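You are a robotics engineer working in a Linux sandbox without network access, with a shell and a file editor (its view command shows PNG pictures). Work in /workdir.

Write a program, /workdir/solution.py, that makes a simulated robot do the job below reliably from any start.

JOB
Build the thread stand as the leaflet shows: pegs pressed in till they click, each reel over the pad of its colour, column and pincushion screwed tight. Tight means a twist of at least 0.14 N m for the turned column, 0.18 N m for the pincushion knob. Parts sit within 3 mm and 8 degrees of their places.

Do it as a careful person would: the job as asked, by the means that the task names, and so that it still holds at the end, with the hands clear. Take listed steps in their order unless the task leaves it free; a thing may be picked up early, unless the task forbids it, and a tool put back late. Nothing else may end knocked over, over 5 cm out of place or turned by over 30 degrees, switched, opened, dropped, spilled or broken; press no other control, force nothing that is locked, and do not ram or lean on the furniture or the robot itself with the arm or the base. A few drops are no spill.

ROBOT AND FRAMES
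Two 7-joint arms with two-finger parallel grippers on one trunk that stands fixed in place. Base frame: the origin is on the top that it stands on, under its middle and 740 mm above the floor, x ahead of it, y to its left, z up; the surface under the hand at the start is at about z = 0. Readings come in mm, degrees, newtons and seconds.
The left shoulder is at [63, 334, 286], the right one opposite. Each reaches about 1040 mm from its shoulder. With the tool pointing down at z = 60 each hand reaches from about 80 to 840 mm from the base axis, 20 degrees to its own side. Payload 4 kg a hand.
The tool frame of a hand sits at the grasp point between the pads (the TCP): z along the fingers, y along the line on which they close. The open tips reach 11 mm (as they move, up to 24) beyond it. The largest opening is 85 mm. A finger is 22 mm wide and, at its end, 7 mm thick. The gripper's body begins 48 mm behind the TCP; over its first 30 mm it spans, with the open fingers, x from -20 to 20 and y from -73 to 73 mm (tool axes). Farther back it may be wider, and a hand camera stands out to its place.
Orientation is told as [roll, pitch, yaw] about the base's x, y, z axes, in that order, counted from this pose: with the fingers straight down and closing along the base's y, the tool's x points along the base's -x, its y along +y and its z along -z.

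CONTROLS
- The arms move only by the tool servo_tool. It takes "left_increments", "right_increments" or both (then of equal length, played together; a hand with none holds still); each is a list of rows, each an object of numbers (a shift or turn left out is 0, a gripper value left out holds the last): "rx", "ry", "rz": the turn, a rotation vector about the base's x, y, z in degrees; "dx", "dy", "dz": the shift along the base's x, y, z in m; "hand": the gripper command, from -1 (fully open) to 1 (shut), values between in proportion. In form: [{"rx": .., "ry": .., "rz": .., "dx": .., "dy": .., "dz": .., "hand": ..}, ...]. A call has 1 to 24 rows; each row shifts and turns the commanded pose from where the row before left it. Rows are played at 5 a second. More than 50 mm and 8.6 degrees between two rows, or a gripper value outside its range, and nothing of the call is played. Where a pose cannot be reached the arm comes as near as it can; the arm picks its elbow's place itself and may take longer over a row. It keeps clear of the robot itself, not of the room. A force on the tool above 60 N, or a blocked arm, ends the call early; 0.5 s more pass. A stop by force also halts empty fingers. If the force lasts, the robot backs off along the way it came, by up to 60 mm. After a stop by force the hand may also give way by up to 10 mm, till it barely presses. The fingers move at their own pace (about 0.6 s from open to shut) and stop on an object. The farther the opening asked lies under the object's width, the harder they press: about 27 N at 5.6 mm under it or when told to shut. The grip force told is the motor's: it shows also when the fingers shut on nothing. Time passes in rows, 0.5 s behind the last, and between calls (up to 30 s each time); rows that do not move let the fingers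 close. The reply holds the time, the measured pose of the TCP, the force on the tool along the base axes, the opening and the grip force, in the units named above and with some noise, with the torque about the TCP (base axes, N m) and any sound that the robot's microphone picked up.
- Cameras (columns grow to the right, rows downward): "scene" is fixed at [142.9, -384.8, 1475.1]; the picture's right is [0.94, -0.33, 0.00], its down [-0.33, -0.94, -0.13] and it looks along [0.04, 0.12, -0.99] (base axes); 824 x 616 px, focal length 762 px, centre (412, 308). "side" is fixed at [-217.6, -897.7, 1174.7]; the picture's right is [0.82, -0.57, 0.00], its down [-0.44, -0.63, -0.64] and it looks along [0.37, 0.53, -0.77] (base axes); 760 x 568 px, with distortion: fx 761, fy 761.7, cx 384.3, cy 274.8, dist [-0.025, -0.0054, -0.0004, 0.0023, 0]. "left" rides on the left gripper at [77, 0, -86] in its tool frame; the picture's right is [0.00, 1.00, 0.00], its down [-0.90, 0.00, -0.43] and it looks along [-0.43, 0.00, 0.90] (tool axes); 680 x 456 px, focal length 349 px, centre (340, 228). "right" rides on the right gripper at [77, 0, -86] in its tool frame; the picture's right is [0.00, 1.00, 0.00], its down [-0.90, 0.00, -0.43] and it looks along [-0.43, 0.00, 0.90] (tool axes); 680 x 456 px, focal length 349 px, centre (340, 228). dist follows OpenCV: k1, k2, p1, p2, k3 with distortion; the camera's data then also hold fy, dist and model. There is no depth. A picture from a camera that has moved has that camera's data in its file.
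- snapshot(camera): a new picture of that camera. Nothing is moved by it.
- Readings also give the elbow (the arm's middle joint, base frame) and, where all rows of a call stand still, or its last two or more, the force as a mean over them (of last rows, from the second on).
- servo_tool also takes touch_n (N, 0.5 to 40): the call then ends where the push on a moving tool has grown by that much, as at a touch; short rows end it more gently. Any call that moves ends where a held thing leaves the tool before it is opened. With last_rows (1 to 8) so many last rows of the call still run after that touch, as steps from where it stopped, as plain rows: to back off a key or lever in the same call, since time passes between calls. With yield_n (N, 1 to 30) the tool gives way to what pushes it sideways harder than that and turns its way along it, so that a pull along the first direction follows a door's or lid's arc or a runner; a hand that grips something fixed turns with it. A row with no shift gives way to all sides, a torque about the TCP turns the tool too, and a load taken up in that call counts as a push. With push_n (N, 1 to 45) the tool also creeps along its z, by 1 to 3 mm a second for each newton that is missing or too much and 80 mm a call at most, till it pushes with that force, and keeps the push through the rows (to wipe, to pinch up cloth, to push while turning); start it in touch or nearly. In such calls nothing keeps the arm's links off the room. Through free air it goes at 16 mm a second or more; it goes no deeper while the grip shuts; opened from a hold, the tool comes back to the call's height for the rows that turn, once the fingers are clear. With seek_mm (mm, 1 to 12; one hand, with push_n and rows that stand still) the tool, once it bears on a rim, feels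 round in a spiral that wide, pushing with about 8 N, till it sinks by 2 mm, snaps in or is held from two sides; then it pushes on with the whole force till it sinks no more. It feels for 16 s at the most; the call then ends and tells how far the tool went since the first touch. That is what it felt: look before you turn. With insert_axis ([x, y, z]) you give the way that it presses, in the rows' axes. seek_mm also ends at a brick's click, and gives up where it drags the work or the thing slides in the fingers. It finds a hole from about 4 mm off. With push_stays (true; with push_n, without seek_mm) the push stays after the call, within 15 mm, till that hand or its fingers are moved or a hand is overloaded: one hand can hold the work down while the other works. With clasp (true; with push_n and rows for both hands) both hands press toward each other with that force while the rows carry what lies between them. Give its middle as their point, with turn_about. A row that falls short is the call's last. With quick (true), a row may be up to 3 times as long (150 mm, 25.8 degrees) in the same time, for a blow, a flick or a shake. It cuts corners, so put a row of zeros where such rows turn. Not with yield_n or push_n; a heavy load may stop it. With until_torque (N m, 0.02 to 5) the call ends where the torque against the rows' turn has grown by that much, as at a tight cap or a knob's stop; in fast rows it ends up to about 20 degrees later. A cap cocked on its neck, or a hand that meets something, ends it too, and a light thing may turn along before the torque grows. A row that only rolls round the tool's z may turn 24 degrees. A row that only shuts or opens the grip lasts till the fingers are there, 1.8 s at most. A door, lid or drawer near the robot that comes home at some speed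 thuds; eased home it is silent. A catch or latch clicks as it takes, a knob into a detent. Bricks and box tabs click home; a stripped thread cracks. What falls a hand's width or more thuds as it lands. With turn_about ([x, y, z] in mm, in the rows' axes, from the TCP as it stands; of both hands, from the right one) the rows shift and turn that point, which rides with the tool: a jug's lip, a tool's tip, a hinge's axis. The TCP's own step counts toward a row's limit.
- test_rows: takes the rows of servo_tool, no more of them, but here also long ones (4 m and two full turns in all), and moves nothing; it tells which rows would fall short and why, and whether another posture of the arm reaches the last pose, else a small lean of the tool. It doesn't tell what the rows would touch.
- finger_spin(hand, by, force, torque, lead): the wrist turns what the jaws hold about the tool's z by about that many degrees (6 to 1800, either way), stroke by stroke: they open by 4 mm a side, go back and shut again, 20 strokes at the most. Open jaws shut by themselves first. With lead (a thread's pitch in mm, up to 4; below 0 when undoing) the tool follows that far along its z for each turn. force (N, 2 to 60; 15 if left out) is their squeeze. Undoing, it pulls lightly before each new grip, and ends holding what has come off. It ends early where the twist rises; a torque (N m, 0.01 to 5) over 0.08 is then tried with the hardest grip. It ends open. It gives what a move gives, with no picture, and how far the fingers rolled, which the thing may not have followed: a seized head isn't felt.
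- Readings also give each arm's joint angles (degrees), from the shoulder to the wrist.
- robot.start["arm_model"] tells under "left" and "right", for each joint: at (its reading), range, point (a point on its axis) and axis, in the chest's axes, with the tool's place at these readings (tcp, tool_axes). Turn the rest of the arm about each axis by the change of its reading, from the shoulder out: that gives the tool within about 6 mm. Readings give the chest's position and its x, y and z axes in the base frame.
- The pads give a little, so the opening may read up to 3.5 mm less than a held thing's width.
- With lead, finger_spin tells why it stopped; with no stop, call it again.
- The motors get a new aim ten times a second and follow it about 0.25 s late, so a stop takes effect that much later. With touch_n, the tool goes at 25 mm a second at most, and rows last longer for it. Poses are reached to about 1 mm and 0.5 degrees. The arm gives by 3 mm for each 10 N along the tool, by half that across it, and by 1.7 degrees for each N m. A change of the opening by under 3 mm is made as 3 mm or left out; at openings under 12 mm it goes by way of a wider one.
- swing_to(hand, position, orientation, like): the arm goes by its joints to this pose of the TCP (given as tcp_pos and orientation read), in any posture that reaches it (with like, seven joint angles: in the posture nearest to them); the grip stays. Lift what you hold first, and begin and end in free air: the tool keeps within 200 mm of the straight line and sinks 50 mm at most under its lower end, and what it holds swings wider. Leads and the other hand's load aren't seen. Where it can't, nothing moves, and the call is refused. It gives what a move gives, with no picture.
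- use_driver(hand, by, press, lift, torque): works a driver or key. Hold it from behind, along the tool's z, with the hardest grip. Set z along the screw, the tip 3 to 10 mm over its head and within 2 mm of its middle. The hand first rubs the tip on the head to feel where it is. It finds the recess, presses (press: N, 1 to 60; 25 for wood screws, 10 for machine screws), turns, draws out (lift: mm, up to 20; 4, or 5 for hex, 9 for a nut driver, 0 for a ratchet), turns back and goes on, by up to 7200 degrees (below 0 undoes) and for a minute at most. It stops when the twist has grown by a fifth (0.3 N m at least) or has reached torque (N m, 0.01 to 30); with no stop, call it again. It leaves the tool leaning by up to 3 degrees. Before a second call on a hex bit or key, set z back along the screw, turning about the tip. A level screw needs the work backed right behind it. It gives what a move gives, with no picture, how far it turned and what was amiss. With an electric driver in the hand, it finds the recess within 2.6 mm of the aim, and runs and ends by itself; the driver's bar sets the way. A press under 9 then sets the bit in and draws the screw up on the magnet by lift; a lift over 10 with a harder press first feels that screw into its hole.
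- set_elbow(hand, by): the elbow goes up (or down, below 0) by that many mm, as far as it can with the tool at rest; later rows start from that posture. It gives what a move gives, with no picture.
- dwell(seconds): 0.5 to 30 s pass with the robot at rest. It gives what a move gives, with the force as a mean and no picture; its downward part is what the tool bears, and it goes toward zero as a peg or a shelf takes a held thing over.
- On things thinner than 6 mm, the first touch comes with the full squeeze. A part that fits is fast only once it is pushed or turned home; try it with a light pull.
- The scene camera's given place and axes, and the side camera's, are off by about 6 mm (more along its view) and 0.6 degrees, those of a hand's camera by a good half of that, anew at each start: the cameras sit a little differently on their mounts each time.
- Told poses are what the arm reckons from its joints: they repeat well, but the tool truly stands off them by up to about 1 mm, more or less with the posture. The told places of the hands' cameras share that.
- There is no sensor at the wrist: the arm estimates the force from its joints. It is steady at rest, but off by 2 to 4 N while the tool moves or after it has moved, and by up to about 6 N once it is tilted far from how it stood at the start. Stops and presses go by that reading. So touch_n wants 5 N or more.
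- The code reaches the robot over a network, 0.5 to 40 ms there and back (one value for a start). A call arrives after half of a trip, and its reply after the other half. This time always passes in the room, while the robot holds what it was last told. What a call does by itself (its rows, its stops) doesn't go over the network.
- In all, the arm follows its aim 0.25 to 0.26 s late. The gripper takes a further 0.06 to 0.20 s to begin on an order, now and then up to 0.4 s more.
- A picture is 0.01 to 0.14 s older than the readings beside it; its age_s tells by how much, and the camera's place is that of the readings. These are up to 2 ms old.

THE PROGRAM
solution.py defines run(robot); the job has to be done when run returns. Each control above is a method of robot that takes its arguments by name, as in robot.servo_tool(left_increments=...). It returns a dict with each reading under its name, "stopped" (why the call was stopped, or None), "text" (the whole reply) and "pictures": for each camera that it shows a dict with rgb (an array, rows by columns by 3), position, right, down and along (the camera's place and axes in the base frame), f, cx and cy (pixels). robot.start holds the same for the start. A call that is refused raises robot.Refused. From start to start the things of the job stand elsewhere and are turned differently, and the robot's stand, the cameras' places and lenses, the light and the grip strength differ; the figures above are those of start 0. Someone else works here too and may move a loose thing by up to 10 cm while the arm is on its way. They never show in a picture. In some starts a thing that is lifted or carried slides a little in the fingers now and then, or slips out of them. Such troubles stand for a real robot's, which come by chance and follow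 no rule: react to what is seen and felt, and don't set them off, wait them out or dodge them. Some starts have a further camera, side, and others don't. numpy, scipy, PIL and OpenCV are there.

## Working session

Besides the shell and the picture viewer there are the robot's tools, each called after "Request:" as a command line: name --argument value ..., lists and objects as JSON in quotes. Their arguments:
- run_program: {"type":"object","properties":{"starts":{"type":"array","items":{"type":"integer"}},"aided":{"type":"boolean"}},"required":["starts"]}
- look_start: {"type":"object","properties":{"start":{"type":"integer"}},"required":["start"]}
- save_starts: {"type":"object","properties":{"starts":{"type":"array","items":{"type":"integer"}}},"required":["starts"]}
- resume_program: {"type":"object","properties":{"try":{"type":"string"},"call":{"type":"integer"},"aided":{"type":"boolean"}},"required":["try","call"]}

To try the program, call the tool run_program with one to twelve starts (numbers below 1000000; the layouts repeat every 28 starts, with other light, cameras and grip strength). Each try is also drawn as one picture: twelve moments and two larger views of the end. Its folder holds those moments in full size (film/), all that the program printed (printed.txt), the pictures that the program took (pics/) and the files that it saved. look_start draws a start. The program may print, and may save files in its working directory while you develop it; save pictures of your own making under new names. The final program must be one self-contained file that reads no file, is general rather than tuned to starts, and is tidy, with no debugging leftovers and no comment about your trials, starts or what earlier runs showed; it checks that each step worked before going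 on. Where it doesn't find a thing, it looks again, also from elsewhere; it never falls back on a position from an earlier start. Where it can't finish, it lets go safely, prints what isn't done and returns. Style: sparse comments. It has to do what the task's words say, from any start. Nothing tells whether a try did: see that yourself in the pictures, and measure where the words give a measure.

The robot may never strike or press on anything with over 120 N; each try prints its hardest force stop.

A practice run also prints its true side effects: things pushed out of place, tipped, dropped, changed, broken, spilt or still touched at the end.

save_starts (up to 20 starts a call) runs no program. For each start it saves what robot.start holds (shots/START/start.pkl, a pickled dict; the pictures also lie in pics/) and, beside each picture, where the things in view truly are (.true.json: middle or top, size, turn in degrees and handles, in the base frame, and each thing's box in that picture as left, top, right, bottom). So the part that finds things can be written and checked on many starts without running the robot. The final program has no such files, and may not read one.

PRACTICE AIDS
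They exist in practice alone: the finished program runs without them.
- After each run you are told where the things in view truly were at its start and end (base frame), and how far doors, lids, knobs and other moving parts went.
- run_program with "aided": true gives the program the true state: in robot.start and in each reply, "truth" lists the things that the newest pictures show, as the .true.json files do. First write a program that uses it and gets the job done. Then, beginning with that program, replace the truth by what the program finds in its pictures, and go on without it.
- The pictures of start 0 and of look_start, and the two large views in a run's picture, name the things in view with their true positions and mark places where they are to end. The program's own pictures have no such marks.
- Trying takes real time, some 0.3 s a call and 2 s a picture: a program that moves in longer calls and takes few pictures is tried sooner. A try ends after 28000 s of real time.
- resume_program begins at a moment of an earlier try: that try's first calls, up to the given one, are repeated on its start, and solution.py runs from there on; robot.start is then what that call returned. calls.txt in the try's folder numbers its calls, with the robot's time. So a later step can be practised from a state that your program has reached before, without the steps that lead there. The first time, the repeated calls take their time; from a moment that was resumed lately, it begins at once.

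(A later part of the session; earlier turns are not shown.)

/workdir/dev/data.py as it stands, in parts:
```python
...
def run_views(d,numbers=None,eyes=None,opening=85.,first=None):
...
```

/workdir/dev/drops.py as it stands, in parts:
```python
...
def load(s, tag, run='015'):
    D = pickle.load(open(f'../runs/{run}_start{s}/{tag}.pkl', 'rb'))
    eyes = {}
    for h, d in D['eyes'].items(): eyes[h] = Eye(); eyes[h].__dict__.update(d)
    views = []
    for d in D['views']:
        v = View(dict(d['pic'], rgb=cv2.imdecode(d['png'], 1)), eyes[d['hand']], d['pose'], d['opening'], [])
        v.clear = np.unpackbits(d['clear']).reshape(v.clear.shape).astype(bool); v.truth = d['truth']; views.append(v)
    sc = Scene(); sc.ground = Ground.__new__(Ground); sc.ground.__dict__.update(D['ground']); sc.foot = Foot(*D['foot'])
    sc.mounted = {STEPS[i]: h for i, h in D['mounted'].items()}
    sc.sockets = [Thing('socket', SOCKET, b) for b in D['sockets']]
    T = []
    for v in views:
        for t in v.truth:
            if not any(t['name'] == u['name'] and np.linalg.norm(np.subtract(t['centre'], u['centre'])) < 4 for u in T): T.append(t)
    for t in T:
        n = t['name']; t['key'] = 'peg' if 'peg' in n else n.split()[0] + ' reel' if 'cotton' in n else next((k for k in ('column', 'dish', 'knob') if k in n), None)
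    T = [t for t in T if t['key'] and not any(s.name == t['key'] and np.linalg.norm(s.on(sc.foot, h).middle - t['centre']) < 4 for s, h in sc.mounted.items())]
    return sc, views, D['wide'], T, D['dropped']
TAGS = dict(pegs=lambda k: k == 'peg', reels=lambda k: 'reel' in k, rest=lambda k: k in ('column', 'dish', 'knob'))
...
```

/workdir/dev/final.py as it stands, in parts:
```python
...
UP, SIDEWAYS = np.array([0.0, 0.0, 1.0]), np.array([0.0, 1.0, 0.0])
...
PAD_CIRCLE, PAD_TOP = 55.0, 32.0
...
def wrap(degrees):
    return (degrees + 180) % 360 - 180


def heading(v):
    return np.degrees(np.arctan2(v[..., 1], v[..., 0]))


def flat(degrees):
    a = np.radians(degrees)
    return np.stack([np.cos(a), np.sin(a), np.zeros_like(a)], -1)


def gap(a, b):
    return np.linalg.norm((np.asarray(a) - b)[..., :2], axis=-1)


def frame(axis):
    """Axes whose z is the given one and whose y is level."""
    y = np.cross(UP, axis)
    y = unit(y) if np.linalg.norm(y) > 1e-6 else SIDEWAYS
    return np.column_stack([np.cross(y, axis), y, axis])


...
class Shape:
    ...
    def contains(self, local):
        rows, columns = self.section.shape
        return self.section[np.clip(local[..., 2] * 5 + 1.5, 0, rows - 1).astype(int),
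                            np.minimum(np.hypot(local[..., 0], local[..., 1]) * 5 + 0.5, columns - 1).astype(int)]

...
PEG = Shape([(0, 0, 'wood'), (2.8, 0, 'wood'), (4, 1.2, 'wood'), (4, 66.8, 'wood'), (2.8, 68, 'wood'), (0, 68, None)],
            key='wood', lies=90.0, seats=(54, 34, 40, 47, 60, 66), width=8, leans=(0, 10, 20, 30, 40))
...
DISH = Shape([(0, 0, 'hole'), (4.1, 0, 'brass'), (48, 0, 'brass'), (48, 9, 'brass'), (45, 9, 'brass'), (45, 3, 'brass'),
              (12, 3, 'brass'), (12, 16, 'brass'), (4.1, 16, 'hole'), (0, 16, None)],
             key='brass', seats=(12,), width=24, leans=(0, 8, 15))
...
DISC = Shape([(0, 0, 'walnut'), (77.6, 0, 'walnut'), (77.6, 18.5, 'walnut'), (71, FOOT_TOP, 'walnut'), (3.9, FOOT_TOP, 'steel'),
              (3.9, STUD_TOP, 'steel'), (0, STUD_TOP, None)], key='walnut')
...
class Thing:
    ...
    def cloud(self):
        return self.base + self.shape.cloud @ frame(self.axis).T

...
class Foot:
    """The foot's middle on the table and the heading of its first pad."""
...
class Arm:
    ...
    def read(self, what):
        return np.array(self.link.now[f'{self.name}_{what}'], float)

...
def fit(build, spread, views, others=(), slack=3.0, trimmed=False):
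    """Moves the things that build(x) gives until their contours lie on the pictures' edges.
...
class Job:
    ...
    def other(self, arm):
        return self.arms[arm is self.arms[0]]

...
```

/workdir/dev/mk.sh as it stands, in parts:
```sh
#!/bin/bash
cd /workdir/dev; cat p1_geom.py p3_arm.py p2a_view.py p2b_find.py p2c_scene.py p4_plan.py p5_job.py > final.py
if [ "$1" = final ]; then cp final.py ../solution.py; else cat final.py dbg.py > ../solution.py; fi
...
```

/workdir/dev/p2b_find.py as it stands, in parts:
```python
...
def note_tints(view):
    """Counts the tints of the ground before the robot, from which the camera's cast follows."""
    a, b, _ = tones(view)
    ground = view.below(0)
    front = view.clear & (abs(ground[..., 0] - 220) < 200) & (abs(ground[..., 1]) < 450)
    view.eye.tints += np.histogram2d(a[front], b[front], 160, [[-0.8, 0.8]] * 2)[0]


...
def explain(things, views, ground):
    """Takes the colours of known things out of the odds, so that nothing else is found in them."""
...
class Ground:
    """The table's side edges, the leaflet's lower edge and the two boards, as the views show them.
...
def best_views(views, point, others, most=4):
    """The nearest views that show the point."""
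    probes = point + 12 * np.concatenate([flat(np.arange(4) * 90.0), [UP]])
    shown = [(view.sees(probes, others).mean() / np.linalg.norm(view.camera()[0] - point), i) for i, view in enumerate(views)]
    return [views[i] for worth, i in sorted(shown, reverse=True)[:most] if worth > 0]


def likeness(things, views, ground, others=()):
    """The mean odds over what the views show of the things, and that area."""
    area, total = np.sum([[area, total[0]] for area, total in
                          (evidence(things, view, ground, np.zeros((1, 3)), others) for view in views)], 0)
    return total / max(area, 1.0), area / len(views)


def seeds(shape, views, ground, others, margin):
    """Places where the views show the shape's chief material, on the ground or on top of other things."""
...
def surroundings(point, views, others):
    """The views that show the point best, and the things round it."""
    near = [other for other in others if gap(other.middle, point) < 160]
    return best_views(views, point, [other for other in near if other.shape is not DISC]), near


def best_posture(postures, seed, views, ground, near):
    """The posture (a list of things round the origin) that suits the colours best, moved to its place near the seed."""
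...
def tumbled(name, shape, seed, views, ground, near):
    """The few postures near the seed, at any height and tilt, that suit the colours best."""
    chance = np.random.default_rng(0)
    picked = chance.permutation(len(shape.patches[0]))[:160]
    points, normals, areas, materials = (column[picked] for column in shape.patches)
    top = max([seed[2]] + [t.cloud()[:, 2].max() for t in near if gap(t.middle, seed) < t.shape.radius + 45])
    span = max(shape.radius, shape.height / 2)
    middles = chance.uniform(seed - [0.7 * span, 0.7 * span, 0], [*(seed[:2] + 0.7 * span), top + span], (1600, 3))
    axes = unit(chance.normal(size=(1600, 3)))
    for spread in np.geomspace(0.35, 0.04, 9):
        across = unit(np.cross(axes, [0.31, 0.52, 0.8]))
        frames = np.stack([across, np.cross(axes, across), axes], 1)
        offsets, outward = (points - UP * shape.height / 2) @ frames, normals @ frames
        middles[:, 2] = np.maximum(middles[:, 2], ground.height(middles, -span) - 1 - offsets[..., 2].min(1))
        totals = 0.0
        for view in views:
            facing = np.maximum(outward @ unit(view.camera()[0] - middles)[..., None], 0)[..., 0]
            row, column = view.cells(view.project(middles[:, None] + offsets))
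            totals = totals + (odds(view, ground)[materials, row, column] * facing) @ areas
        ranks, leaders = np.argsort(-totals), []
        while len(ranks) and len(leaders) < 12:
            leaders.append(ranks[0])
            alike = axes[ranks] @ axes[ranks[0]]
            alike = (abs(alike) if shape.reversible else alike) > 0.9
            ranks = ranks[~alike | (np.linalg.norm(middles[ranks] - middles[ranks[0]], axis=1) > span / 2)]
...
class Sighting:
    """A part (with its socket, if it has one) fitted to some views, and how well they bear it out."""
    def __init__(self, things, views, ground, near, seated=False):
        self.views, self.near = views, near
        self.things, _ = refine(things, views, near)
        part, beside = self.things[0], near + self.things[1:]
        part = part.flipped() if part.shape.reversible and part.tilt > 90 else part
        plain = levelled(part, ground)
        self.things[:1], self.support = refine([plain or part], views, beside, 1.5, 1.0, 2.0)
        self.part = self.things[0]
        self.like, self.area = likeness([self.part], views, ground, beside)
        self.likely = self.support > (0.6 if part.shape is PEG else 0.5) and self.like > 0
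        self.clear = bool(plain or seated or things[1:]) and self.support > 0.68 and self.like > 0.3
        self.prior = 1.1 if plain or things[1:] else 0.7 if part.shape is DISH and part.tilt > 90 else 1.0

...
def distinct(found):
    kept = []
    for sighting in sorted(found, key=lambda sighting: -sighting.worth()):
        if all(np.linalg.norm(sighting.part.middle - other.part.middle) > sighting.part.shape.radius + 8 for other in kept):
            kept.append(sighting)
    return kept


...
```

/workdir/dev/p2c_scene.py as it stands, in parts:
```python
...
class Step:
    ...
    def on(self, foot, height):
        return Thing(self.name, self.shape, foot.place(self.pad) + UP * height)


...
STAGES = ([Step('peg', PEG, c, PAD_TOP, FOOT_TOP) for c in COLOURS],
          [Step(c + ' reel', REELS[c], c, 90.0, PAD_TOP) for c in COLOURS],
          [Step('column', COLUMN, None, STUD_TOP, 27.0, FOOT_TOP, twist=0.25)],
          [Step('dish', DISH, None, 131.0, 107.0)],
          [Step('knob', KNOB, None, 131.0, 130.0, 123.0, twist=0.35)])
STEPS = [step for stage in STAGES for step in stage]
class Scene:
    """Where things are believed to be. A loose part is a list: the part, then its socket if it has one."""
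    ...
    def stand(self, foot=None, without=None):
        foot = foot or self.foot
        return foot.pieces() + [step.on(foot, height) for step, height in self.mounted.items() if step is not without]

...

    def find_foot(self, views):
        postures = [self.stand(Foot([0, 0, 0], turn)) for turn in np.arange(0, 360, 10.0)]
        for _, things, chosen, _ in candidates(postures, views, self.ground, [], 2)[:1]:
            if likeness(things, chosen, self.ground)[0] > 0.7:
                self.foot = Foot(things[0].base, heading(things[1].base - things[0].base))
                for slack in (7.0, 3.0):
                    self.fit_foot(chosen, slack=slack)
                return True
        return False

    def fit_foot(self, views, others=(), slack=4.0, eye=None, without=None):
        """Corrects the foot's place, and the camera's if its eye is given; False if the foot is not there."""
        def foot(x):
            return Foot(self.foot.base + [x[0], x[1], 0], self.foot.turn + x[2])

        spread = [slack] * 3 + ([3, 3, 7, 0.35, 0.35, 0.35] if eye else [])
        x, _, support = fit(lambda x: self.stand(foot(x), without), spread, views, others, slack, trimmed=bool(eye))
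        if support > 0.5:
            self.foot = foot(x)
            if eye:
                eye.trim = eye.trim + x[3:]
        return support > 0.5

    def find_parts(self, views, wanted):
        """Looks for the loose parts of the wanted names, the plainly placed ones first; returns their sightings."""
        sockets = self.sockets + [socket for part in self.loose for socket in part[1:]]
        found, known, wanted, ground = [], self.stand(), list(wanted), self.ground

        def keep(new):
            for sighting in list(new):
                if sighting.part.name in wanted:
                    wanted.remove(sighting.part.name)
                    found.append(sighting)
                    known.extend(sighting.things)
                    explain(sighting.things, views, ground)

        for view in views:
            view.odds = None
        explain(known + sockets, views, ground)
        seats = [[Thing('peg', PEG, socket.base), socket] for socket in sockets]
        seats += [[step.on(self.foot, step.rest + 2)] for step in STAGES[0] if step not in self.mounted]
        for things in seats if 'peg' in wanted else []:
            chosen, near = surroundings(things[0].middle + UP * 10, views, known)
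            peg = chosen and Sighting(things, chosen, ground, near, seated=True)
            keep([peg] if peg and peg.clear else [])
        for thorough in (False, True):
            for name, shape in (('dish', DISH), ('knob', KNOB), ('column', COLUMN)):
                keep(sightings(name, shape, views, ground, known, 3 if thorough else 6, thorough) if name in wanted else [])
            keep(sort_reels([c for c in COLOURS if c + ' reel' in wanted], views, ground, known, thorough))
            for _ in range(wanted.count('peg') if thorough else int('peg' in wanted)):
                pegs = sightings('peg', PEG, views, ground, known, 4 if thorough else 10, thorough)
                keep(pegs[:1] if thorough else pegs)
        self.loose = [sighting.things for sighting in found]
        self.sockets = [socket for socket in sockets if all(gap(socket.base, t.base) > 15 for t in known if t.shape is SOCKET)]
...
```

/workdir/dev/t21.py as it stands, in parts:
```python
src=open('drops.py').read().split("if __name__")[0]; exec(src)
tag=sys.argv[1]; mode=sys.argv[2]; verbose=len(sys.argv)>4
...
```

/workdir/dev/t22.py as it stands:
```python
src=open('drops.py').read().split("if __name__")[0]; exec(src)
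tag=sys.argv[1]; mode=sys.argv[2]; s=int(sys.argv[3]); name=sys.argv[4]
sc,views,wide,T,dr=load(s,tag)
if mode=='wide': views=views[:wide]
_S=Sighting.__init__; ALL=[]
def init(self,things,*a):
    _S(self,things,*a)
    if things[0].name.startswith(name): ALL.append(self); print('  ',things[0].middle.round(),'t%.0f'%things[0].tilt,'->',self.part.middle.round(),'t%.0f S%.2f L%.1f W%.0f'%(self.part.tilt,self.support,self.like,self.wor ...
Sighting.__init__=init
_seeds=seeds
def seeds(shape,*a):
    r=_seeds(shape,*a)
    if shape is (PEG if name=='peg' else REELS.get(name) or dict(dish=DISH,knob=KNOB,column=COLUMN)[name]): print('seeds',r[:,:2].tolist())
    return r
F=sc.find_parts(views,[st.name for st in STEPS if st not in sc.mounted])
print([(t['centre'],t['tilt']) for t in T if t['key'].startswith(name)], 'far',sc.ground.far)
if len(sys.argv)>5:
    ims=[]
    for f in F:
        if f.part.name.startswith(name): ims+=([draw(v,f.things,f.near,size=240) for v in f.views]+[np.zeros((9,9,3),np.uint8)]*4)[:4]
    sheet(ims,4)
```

View /workdir/my/m1.png

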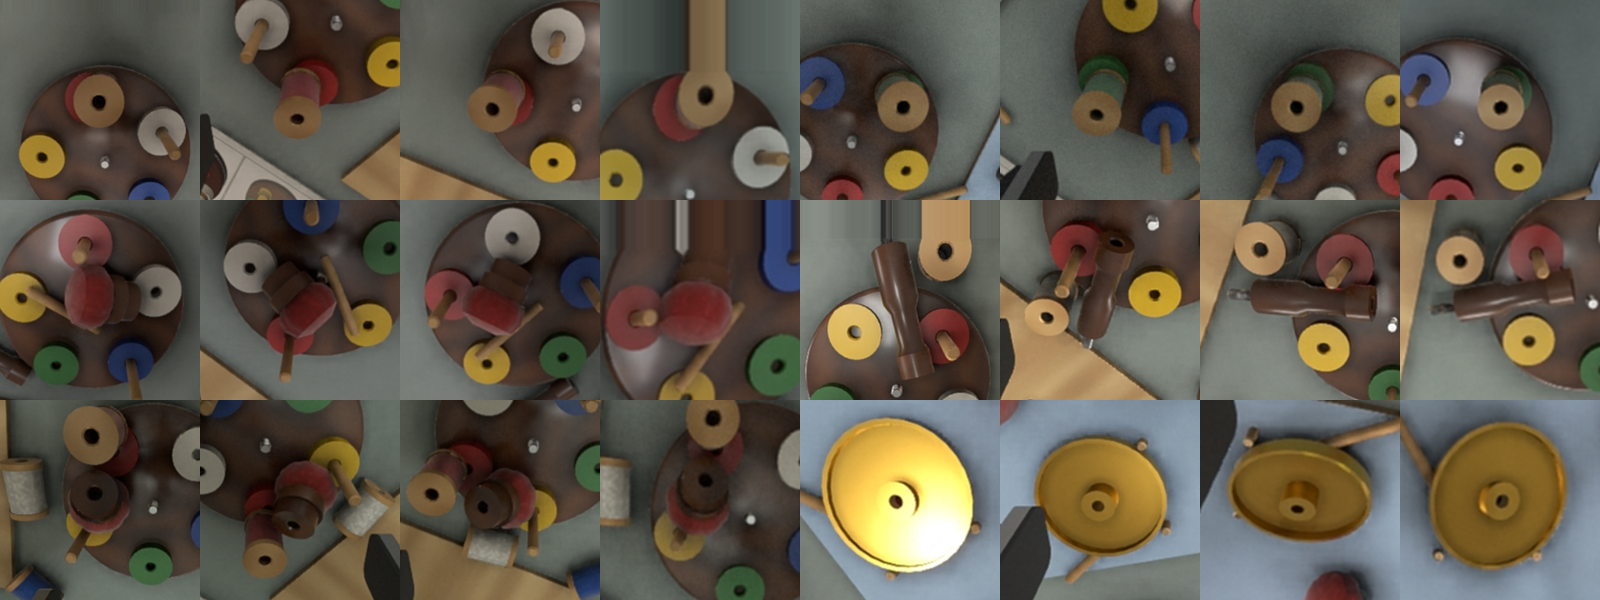

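```bash
cd /workdir/dev; python - <<'E'
s=open('p2c_scene.py').read()
a=s.index("        for view in views:\n            view.odds = None"); b=s.index("        for thorough in")
s=s[:a]+'''        for view in views:
            view.odds = None
        for options in self.seats(sockets, wanted):
            chosen, near = surroundings(options[0][0].top, views, known)
            keep(distinct([s for s in (Sighting(things, chosen, ground, near, True) for things in options if chosen) if s.clear]))
        explain(self.stand() + sockets, views, ground)
'''+s[b:]
s=s.replace('''    def find_parts(self''','''    def seats(self, sockets, wanted):
        """For each socket and each open place of the stand, the parts that may have been left or fallen there."""
        yield from ([[Thing('peg', PEG, socket.base), socket]] for socket in sockets if 'peg' in wanted)
        for steps in [[step for step in stage if step not in self.mounted] for stage in STAGES]:
            if steps:
                shapes = {step.name: step.shape for step in steps}
                places = [step.on(self.foot, step.rest + (step.shape is PEG)).base for step in steps]
                yield from ([[Thing(name, shape, place)] for name, shape in shapes.items()] for place in places)
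                return

    def find_parts(self''')
open('p2c_scene.py','w').write(s)
s=open('t22.py').read().replace('def init(self,things,*a):','def init(self,things,*a,**k):').replace('_S(self,things,*a)','_S(self,things,*a,**k)').replace("print('seeds',r[:,:2].tolist())","print('seeds',r[:6,:2].tolist())")
open('t22.py','w').write(s)
s=open('drops.py').read().replace("    return sc, views","    if tag != 'pegs':\n        first = 1 if tag == 'reels' else 2\n        sc.seats = lambda so, w, f=sc.seats: [*f(so, w), *([[Thing(x.name, x.shape, st.on(sc.foot, st.rest).base)] for x in STAGES[first]] for st in STAGES[first])]\n    return sc, views")
open('drops.py','w').write(s)
E
export OMP_NUM_THREADS=1 OPENBLAS_NUM_THREADS=1; (python t21.py reels all 90,91,93,95 > o1 2>&1 & python t22.py rest all 89 knob > o2; wait); cat o1 o2 | cut -c1-170;  (python t22.py rest all 92 dish > o1 & python t22.py rest all 92 column > o2; wait); cat o1 o2 | cut -c1-170
```

```text
90 35s MISS red[338, -99, 56]/0
91 23s 
93 21s MISS red[415, 125, 31]/0; MISS gre[346, -92, 56]/0; GHOST red[346. -91.  56.]/0 S0.77 L2.1c
95 22s 
seeds [[335.0, -155.0], [255.0, 110.0], [240.0, -230.0], [280.0, -245.0], [-40.0, -65.0], [-45.0, -240.0]]
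   [ 338. -152.   25.] t0 -> [ 336. -151.   24.] t1 S0.45 L1.6 W45 1 False 4
   [252. 120.  33.] t0 -> [251. 120.  33.] t3 S0.35 L-1.1 W-1 1 False 4
   [ 247. -233.   21.] t76 -> [ 247. -234.   21.] t78 S0.20 L0.3 W5 1 False 4
   [ 270. -232.   21.] t76 -> [ 272. -230.   20.] t76 S0.20 L0.2 W4 1 False 4
   [-60. -85.  21.] t76 -> [-62. -85.  21.] t76 S0.23 L0.8 W8 1 False 4
   [ -65. -243.   21.] t76 -> [ -63. -247.   20.] t89 S0.34 L1.3 W23 1 False 4
seeds [[335.0, -155.0], [240.0, -230.0], [280.0, -245.0], [-40.0, -65.0], [-45.0, -240.0], [-40.0, 65.0]]
   [ 338. -152.   25.] t0 -> [ 336. -151.   24.] t1 S0.45 L1.6 W45 1 False 4
   [ 343. -157.   28.] t32 -> [ 341. -156.   29.] t27 S0.42 L1.5 W35 1 False 4
   [ 333. -159.   26.] t36 -> [ 334. -159.   26.] t32 S0.40 L1.5 W31 1 False 4
   [ 331. -153.   25.] t14 -> [ 332. -154.   24.] t15 S0.47 L1.6 W45 1 False 4
   [ 247. -233.   21.] t76 -> [ 247. -234.   21.] t78 S0.20 L0.3 W5 1 False 4
   [ 239. -236.   20.] t84 -> [ 239. -235.   22.] t83 S0.17 L0.2 W3 1 False 4
   [ 269. -228.   23.] t105 -> [ 270. -228.   24.] t101 S0.28 L0.1 W7 1 False 4
   [ 267. -235.   19.] t79 -> [ 269. -235.   20.] t77 S0.19 L0.2 W4 1 False 4
   [ 270. -232.   21.] t76 -> [ 272. -230.   20.] t76 S0.20 L0.2 W4 1 False 4
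   [ 263. -232.   21.] t79 -> [ 262. -230.   19.] t75 S0.18 L0.2 W4 1 False 4
   [ 275. -240.   25.] t151 -> [ 277. -239.   24.] t154 S0.26 L0.3 W7 1 False 4
   [ 274. -231.   26.] t125 -> [ 275. -233.   25.] t124 S0.22 L0.1 W4 1 False 4
seeds [[335.0, -155.0], [60.0, -815.0], [510.0, -215.0], [240.0, -230.0], [510.0, -245.0], [280.0, -245.0]]
   [  47. -835.   21.] t76 -> [  45. -832.   20.] t76 S0.21 L1.5 W8 1 False 2
   [  58. -826.   33.] t83 -> [  55. -824.   34.] t80 S0.21 L1.5 W7 1 False 2
   [  51. -834.   23.] t81 -> [  50. -831.   22.] t83 S0.16 L1.5 W4 1 False 2
   [  62. -828.   25.] t163 -> [  62. -827.   24.] t166 S0.22 L1.4 W7 1 False 2
   [ 520. -232.   21.] t76 -> [ 520. -232.   20.] t78 S0.27 L0.2 W6 1 False 4
   [ 514. -230.   31.] t13 -> [ 514. -229.   33.] t10 S0.34 L0.4 W9 1 False 4
   [ 514. -228.   35.] t78 -> [ 512. -227.   36.] t78 S0.36 L0.4 W11 1 False 4
   [ 515. -227.   28.] t123 -> [ 515. -228.   29.] t117 S0.43 L0.5 W17 1 False 4
   [ 517. -228.   25.] t0 -> [ 517. -228.   24.] t1 S0.35 L0.2 W10 1 False 4
   [ 517. -229.   30.] t13 -> [ 515. -230.   31.] t14 S0.36 L0.3 W11 1 False 4
   [ 513. -230.   27.] t34 -> [ 512. -230.   27.] t37 S0.27 L0.3 W6 1 False 4
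   [ 514. -231.   34.] t87 -> [ 514. -230.   36.] t87 S0.34 L0.4 W10 1 False 4
[([344.0, -151.0, 45.0], 68)] far 470.0
seeds [[340.0, -365.0], [165.0, 200.0]]
   [ 340. -365.   16.] t0 -> [ 339. -367.   18.] t2 S0.65 L2.3 W228 1 False 4
   [153. 208.   8.] t0 -> [153. 211.   8.] t14 S0.12 L-1.3 W-1 1 False 4
seeds [[340.0, -365.0]]
   [ 340. -365.   16.] t0 -> [ 339. -367.   18.] t2 S0.65 L2.3 W228 1 False 4
   [ 340. -366.   21.] t8 -> [ 339. -367.   18.] t2 S0.66 L2.3 W231 1 False 4
   [ 337. -365.   15.] t178 -> [ 339. -365.   12.] t175 S0.84 L2.2 W233 1 False 4
   [ 337. -365.   30.] t23 -> [ 336. -366.   29.] t19 S0.37 L1.9 W66 1 False 4
[([339.0, -367.0, 20.0], 5)] far 480.0
   [ 354. -162.   82.] t0 -> [ 353. -161.   80.] t1 S0.13 L1.5 W3 1 False 4
seeds [[330.0, -75.0], [85.0, -790.0], [-25.0, -635.0], [-10.0, -65.0], [-10.0, -265.0], [-15.0, -790.0]]
   [336. -85.  12.] t90 -> [336. -84.  13.] t88 S0.43 L1.5 W33 1 False 4
   [  77. -802.   54.] t0 -> [  74. -802.   55.] t0 S0.18 L1.1 W4 1 False 2
   [ -37. -633.   54.] t0 -> [ -35. -635.   54.] t1 S0.10 L0.4 W1 1 False 1
   [-22. -69.  54.] t0 -> [-21. -69.  55.] t1 S0.13 L0.2 W2 1 False 4
   [ -22. -257.   54.] t0 -> [ -22. -256.   55.] t2 S0.15 L0.3 W3 1 False 4
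   [ -27. -802.   12.] t90 -> [ -26. -802.   12.] t89 S0.19 L0.4 W3 1 False 2
seeds [[330.0, -75.0], [85.0, -790.0], [-25.0, -635.0], [-10.0, -65.0], [-10.0, -265.0], [-15.0, -790.0]]
   [336. -85.  12.] t90 -> [336. -84.  13.] t88 S0.41 L1.5 W30 1 False 4
   [333. -79.  31.] t124 -> [334. -81.  33.] t128 S0.51 L1.0 W37 1 False 4
   [332. -77.  14.] t95 -> [334. -80.  14.] t98 S0.44 L1.0 W30 1 False 4
   [341. -89.  56.] t139 -> [340. -90.  59.] t140 S0.52 L0.9 W33 1 False 4
   [  77. -802.   54.] t0 -> [  74. -802.   55.] t0 S0.18 L1.1 W4 1 False 2
   [  92. -840.   21.] t111 -> [  91. -837.   20.] t113 S0.16 L2.1 W5 1 False 2
   [ 106. -815.   33.] t121 -> [ 104. -815.   33.] t121 S0.17 L2.0 W5 1 False 2
   [  46. -832.   11.] t90 -> [  45. -829.   12.] t89 S0.22 L1.9 W10 1 False 2
seeds [[330.0, -75.0], [515.0, -145.0], [505.0, -215.0], [515.0, -30.0], [85.0, -785.0], [-25.0, -635.0]]
   [ 519. -145.   12.] t90 -> [ 518. -146.   13.] t90 S0.35 L1.3 W16 1 False 2
   [ 514. -136.   22.] t78 -> [ 513. -135.   22.] t80 S0.30 L1.3 W11 1 False 2
   [ 514. -142.   29.] t109 -> [ 513. -143.   30.] t107 S0.27 L1.1 W8 1 False 2
   [ 524. -145.   46.] t146 -> [ 526. -145.   46.] t150 S0.37 L1.4 W16 1 False 2
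   [ 517. -223.   12.] t90 -> [ 517. -222.   12.] t91 S0.32 L-0.0 W6 1 False 3
   [ 513. -152.   15.] t96 -> [ 513. -151.   15.] t97 S0.40 L0.9 W16 1 False 3
   [ 517. -152.   32.] t65 -> [ 516. -152.   32.] t66 S0.24 L1.1 W6 1 False 3
   [ 520. -154.   21.] t110 -> [ 520. -154.   21.] t110 S0.38 L1.3 W14 1 False 3
[([340.0, -95.0, 36.0], 102)] far 480.0
```

```bash
cd /workdir/dev; python - <<'E'
s=open('p2b_find.py').read()
s=s.replace('''    top = max([seed[2]] + [t.cloud()[:, 2].max() for t in near if gap(t.middle, seed) < t.shape.radius + 45])
    span = max(shape.radius, shape.height / 2)
''','''    span = max(shape.radius, shape.height / 2)
    near = [other for other in near if gap(other.cloud(), seed).min() < span + 15 or gap(other.middle, seed) < other.shape.radius]
    top = max([seed[2]] + [other.cloud()[:, 2].max() for other in near])
''')
s=s.replace('''        totals = 0.0
        for view in views:
            facing =''','''        core = middles[:, None] + 0.85 * offsets
        totals = -sum(other.shape.contains((core - other.base) @ frame(other.axis)) @ areas for other in near) * 40.0 * len(views)
        for view in views:
            facing =''')
s=s.replace("else 0.7 if part.shape is DISH","else 0.55 if part.shape is DISH")
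open('p2b_find.py','w').write(s)
s=open('p2c_scene.py').read()
s=s.replace('''            keep(distinct([s for s in (Sighting(things, chosen, ground, near, True) for things in options if chosen) if s.clear]))
''','''            there = [Sighting(things, chosen, ground, near, seated=True) for things in options if chosen]
            keep(sighting for sighting in sorted(there, key=lambda sighting: -sighting.like)[:1] if sighting.clear)
''')
open('p2c_scene.py','w').write(s)
E
export OMP_NUM_THREADS=1 OPENBLAS_NUM_THREADS=1; (python t21.py rest all > o1 2>&1 & (python t21.py reels all 90,91,93,95;python t21.py pegs wide) > o2 2>&1; wait); cat o1; echo; cat o2
```

```text
88 25s dis z13/6 e2/0 S0.76 L2.6
89 32s MISS kno[344, -151, 45]/68
90 29s dis z27/24 e2/0 S0.86 L2.5; col z23/86 e2/0 S0.79 L2.0; kno z48/0 e2/1 S0.82 L2.5
91 28s dis z47/70 e2/0 S0.78 L2.5; col z21/109 e2/0 S0.83 L1.8; BAD kno z55/150 e3/9 S0.51 L0.8
92 21s dis z20/5 e2/3 S0.66 L2.3; MISS col[340, -95, 36]/102
93 23s dis z34/147 e1/0 S0.88 L2.9; col z63/22 e2/0 S0.83 L2.1
94 23s col z63/20 e2/0 S0.80 L2.4
95 22s 
96 18s 
97 24s MISS dis[331, -185, 120]/0; MISS col[330, -185, 82]/0; kno z29/21 e2/0 S0.65 L1.5
98 26s dis z43/2 e2/0 S0.84 L2.6
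99 20s 

90 36s MISS red[338, -99, 56]/0
91 22s 
93 26s 
95 21s 
88 20s peg z20/105 e2/1 S0.87 L1.7
89 17s peg z33/103 e1/0 S0.90 L2.5
90 15s peg z20/105 e3/1 S0.79 L1.3
91 15s peg z17/81 e2/0 S0.81 L1.2
92 17s peg z9/99 e1/2 S0.77 L2.4
93 14s 
94 13s peg z21/106 e1/2 S0.89 L1.4
95 18s peg z37/90 e1/1 S0.87 L2.0
96 13s peg z21/105 e3/1 S0.88 L1.4
97 15s peg z17/81 e1/0 S0.87 L1.7
98 23s peg z42/0 e3/1 S0.68 L1.0; peg z26/90 e2/0 S0.78 L2.8
99 16s peg z10/101 e1/1 S0.70 L2.3
```

```bash
cd /workdir/dev; python - <<'E'
s=open('p2c_scene.py').read()
a=s.index("    def find_foot("); b=s.index("    def seats(")
s=s[:a]+'''    def find_foot(self, views):
        """Checks the foot where it was, or else looks for it everywhere."""
        def confirmed(foot):
            chosen = best_views(views, foot.base + UP * PAD_TOP, [])
            for slack in (7.0, 3.0):
                foot, support, _ = self.fitted_foot(foot, chosen, slack=slack)
            if support > 0.55 and likeness(self.stand(foot), chosen, self.ground)[0] > 0.7:
                self.foot = foot
            return self.foot is foot

        if self.foot and confirmed(self.foot):
            return True
        postures = [self.stand(Foot([0, 0, 0], turn)) for turn in np.arange(0, 360, 10.0)]
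        for place in seeds(DISC, views, self.ground, [], 15)[:2]:
            for _ in range(3 if self.mounted else 1):
                chosen = best_views(views, place + UP * PAD_TOP, [])
                things = best_posture(postures, place, chosen, self.ground, []) if chosen else postures[0]
                place = things[0].base
            if chosen and confirmed(Foot(place, heading(things[1].base - place))):
                return True
        return False

    def fitted_foot(self, foot, views, others=(), slack=4.0, trimmed=False, without=None):
        """The foot fitted to the views, the support for it, and the change to the camera's trim."""
        def moved(x):
            return Foot(foot.base + [x[0], x[1], 0], foot.turn + x[2])

        spread = [slack] * 3 + [3, 3, 7, 0.35, 0.35, 0.35] * trimmed
        x, _, support = fit(lambda x: self.stand(moved(x), without), spread, views, others, slack, trimmed)
        return moved(x), support, x[3:]

    def fit_foot(self, view, others, without=None):
        """Corrects the foot's place from a close view; False if it is not there."""
        foot, support, _ = self.fitted_foot(self.foot, [view], others, without=without)
        if support < 0.75:
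            for shift in flat(np.arange(4) * 90.0) * 6:
                other = self.fitted_foot(Foot(self.foot.base + shift, self.foot.turn), [view], others, without=without)
                foot, support = other[:2] if other[1] > support + 0.04 else (foot, support)
        if support > 0.55:
            self.foot = foot
        return support > 0.55

'''+s[b:]
open('p2c_scene.py','w').write(s)
E
cat > t24.py <<'E'
exec(open('lib.py').read())
for d in sys.argv[1:]:
    log=open(f'../runs/014_start{d}/log.txt').read().split('\n')
    i=[k for k,l in enumerate(log) if 'SURVEY' in l and any('STEP knob' in x for x in log[:k])][0]
    pics=[]
    for l in log[i+1:]:
        m=re.search(r'pic (\d+)',l)
        if m: pics.append(int(m.group(1)))
        elif 'foot' in l: break
    last=[l for l in log[:i] if ' foot foot ' in l][-1]; m=re.search(r'foot \[\s*(\S+)\s+(\S+).*turn (\S+)',last); true=Foot([float(m.group(1)),float(m.group(2)),0],float(m.group(3)))
    eyes,views=run_views('014_start'+d,pics)
    for h,l in zip(eyes,[l for l in log if ' foot foot ' in l and l.rstrip().endswith(']') and l.count('[')==5][1::2]): eyes[h].trim=np.array(l.rsplit('[',1)[1].strip(' ]').split(),float)
    for v in views: note_tints(v)
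    sc=Scene(); sc.ground=Ground(views); sc.mounted={s:s.home for s in STEPS[:-1]}
    ff=sc.fitted_foot
    def g(*a,**k): r=ff(*a,**k); print('    ',r[0].base[:2]-true.base[:2],'%.1f S%.2f L%.1f'%(wrap(r[0].turn-true.turn),r[1],likeness(sc.stand(r[0]),a[1],sc.ground)[0])); return r
    sc.fitted_foot=g
    for start in (true,Foot(true.base+[50,-60,0],true.turn+20)):
        sc.foot=start; t0=time.time(); print(d,len(views),sc.find_foot(views),'%.0fs'%(time.time()-t0))
    print(seeds(DISC,views,sc.ground,[],15)[:3]-true.base)
E
export OMP_NUM_THREADS=1 OPENBLAS_NUM_THREADS=1; (python t24.py 79 >o1 2>&1 & python t24.py 87 > o2 2>&1; wait); cat o1 o2; cd ../runs; cat 011_start7[0-6]/log.txt 011_start69/log.txt | grep " foot foot" | grep -o "\[0\.[0-9]*\] $" | tr -d '[] ' | sort -n | awk '{a[NR]=$1} END{print NR,a[1],a[2],a[3],a[int(NR*.05)],a[int(NR*.2)],a[int(NR/2)]}'
```

```text
     [-0.9  -0.29] 0.1 S0.85 L2.2
     [-0.89 -0.29] 0.1 S0.85 L2.2
79 10 True 2s
     [ 49.56 -60.54] 19.1 S0.15 L-1.1
     [ 49.48 -60.74] 18.7 S0.16 L-1.1
     [-0.9  -0.29] 0.1 S0.86 L2.2
     [-0.89 -0.29] 0.1 S0.85 L2.2
79 10 True 20s
[[38.4 20.   0. ]]
     [0.33 0.47] -0.5 S0.85 L2.3
     [0.33 0.47] -0.5 S0.85 L2.3
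87 10 True 2s
     [ 50.19 -60.5 ] 21.0 S0.19 L-1.1
     [ 50.09 -61.08] 21.7 S0.20 L-1.1
     [0.34 0.46] -0.5 S0.85 L2.3
     [0.33 0.47] -0.5 S0.85 L2.3
87 10 True 19s
[[40.7 25.6  0. ]]
266 0.49 0.49 0.56 0.68 0.79 0.87
```

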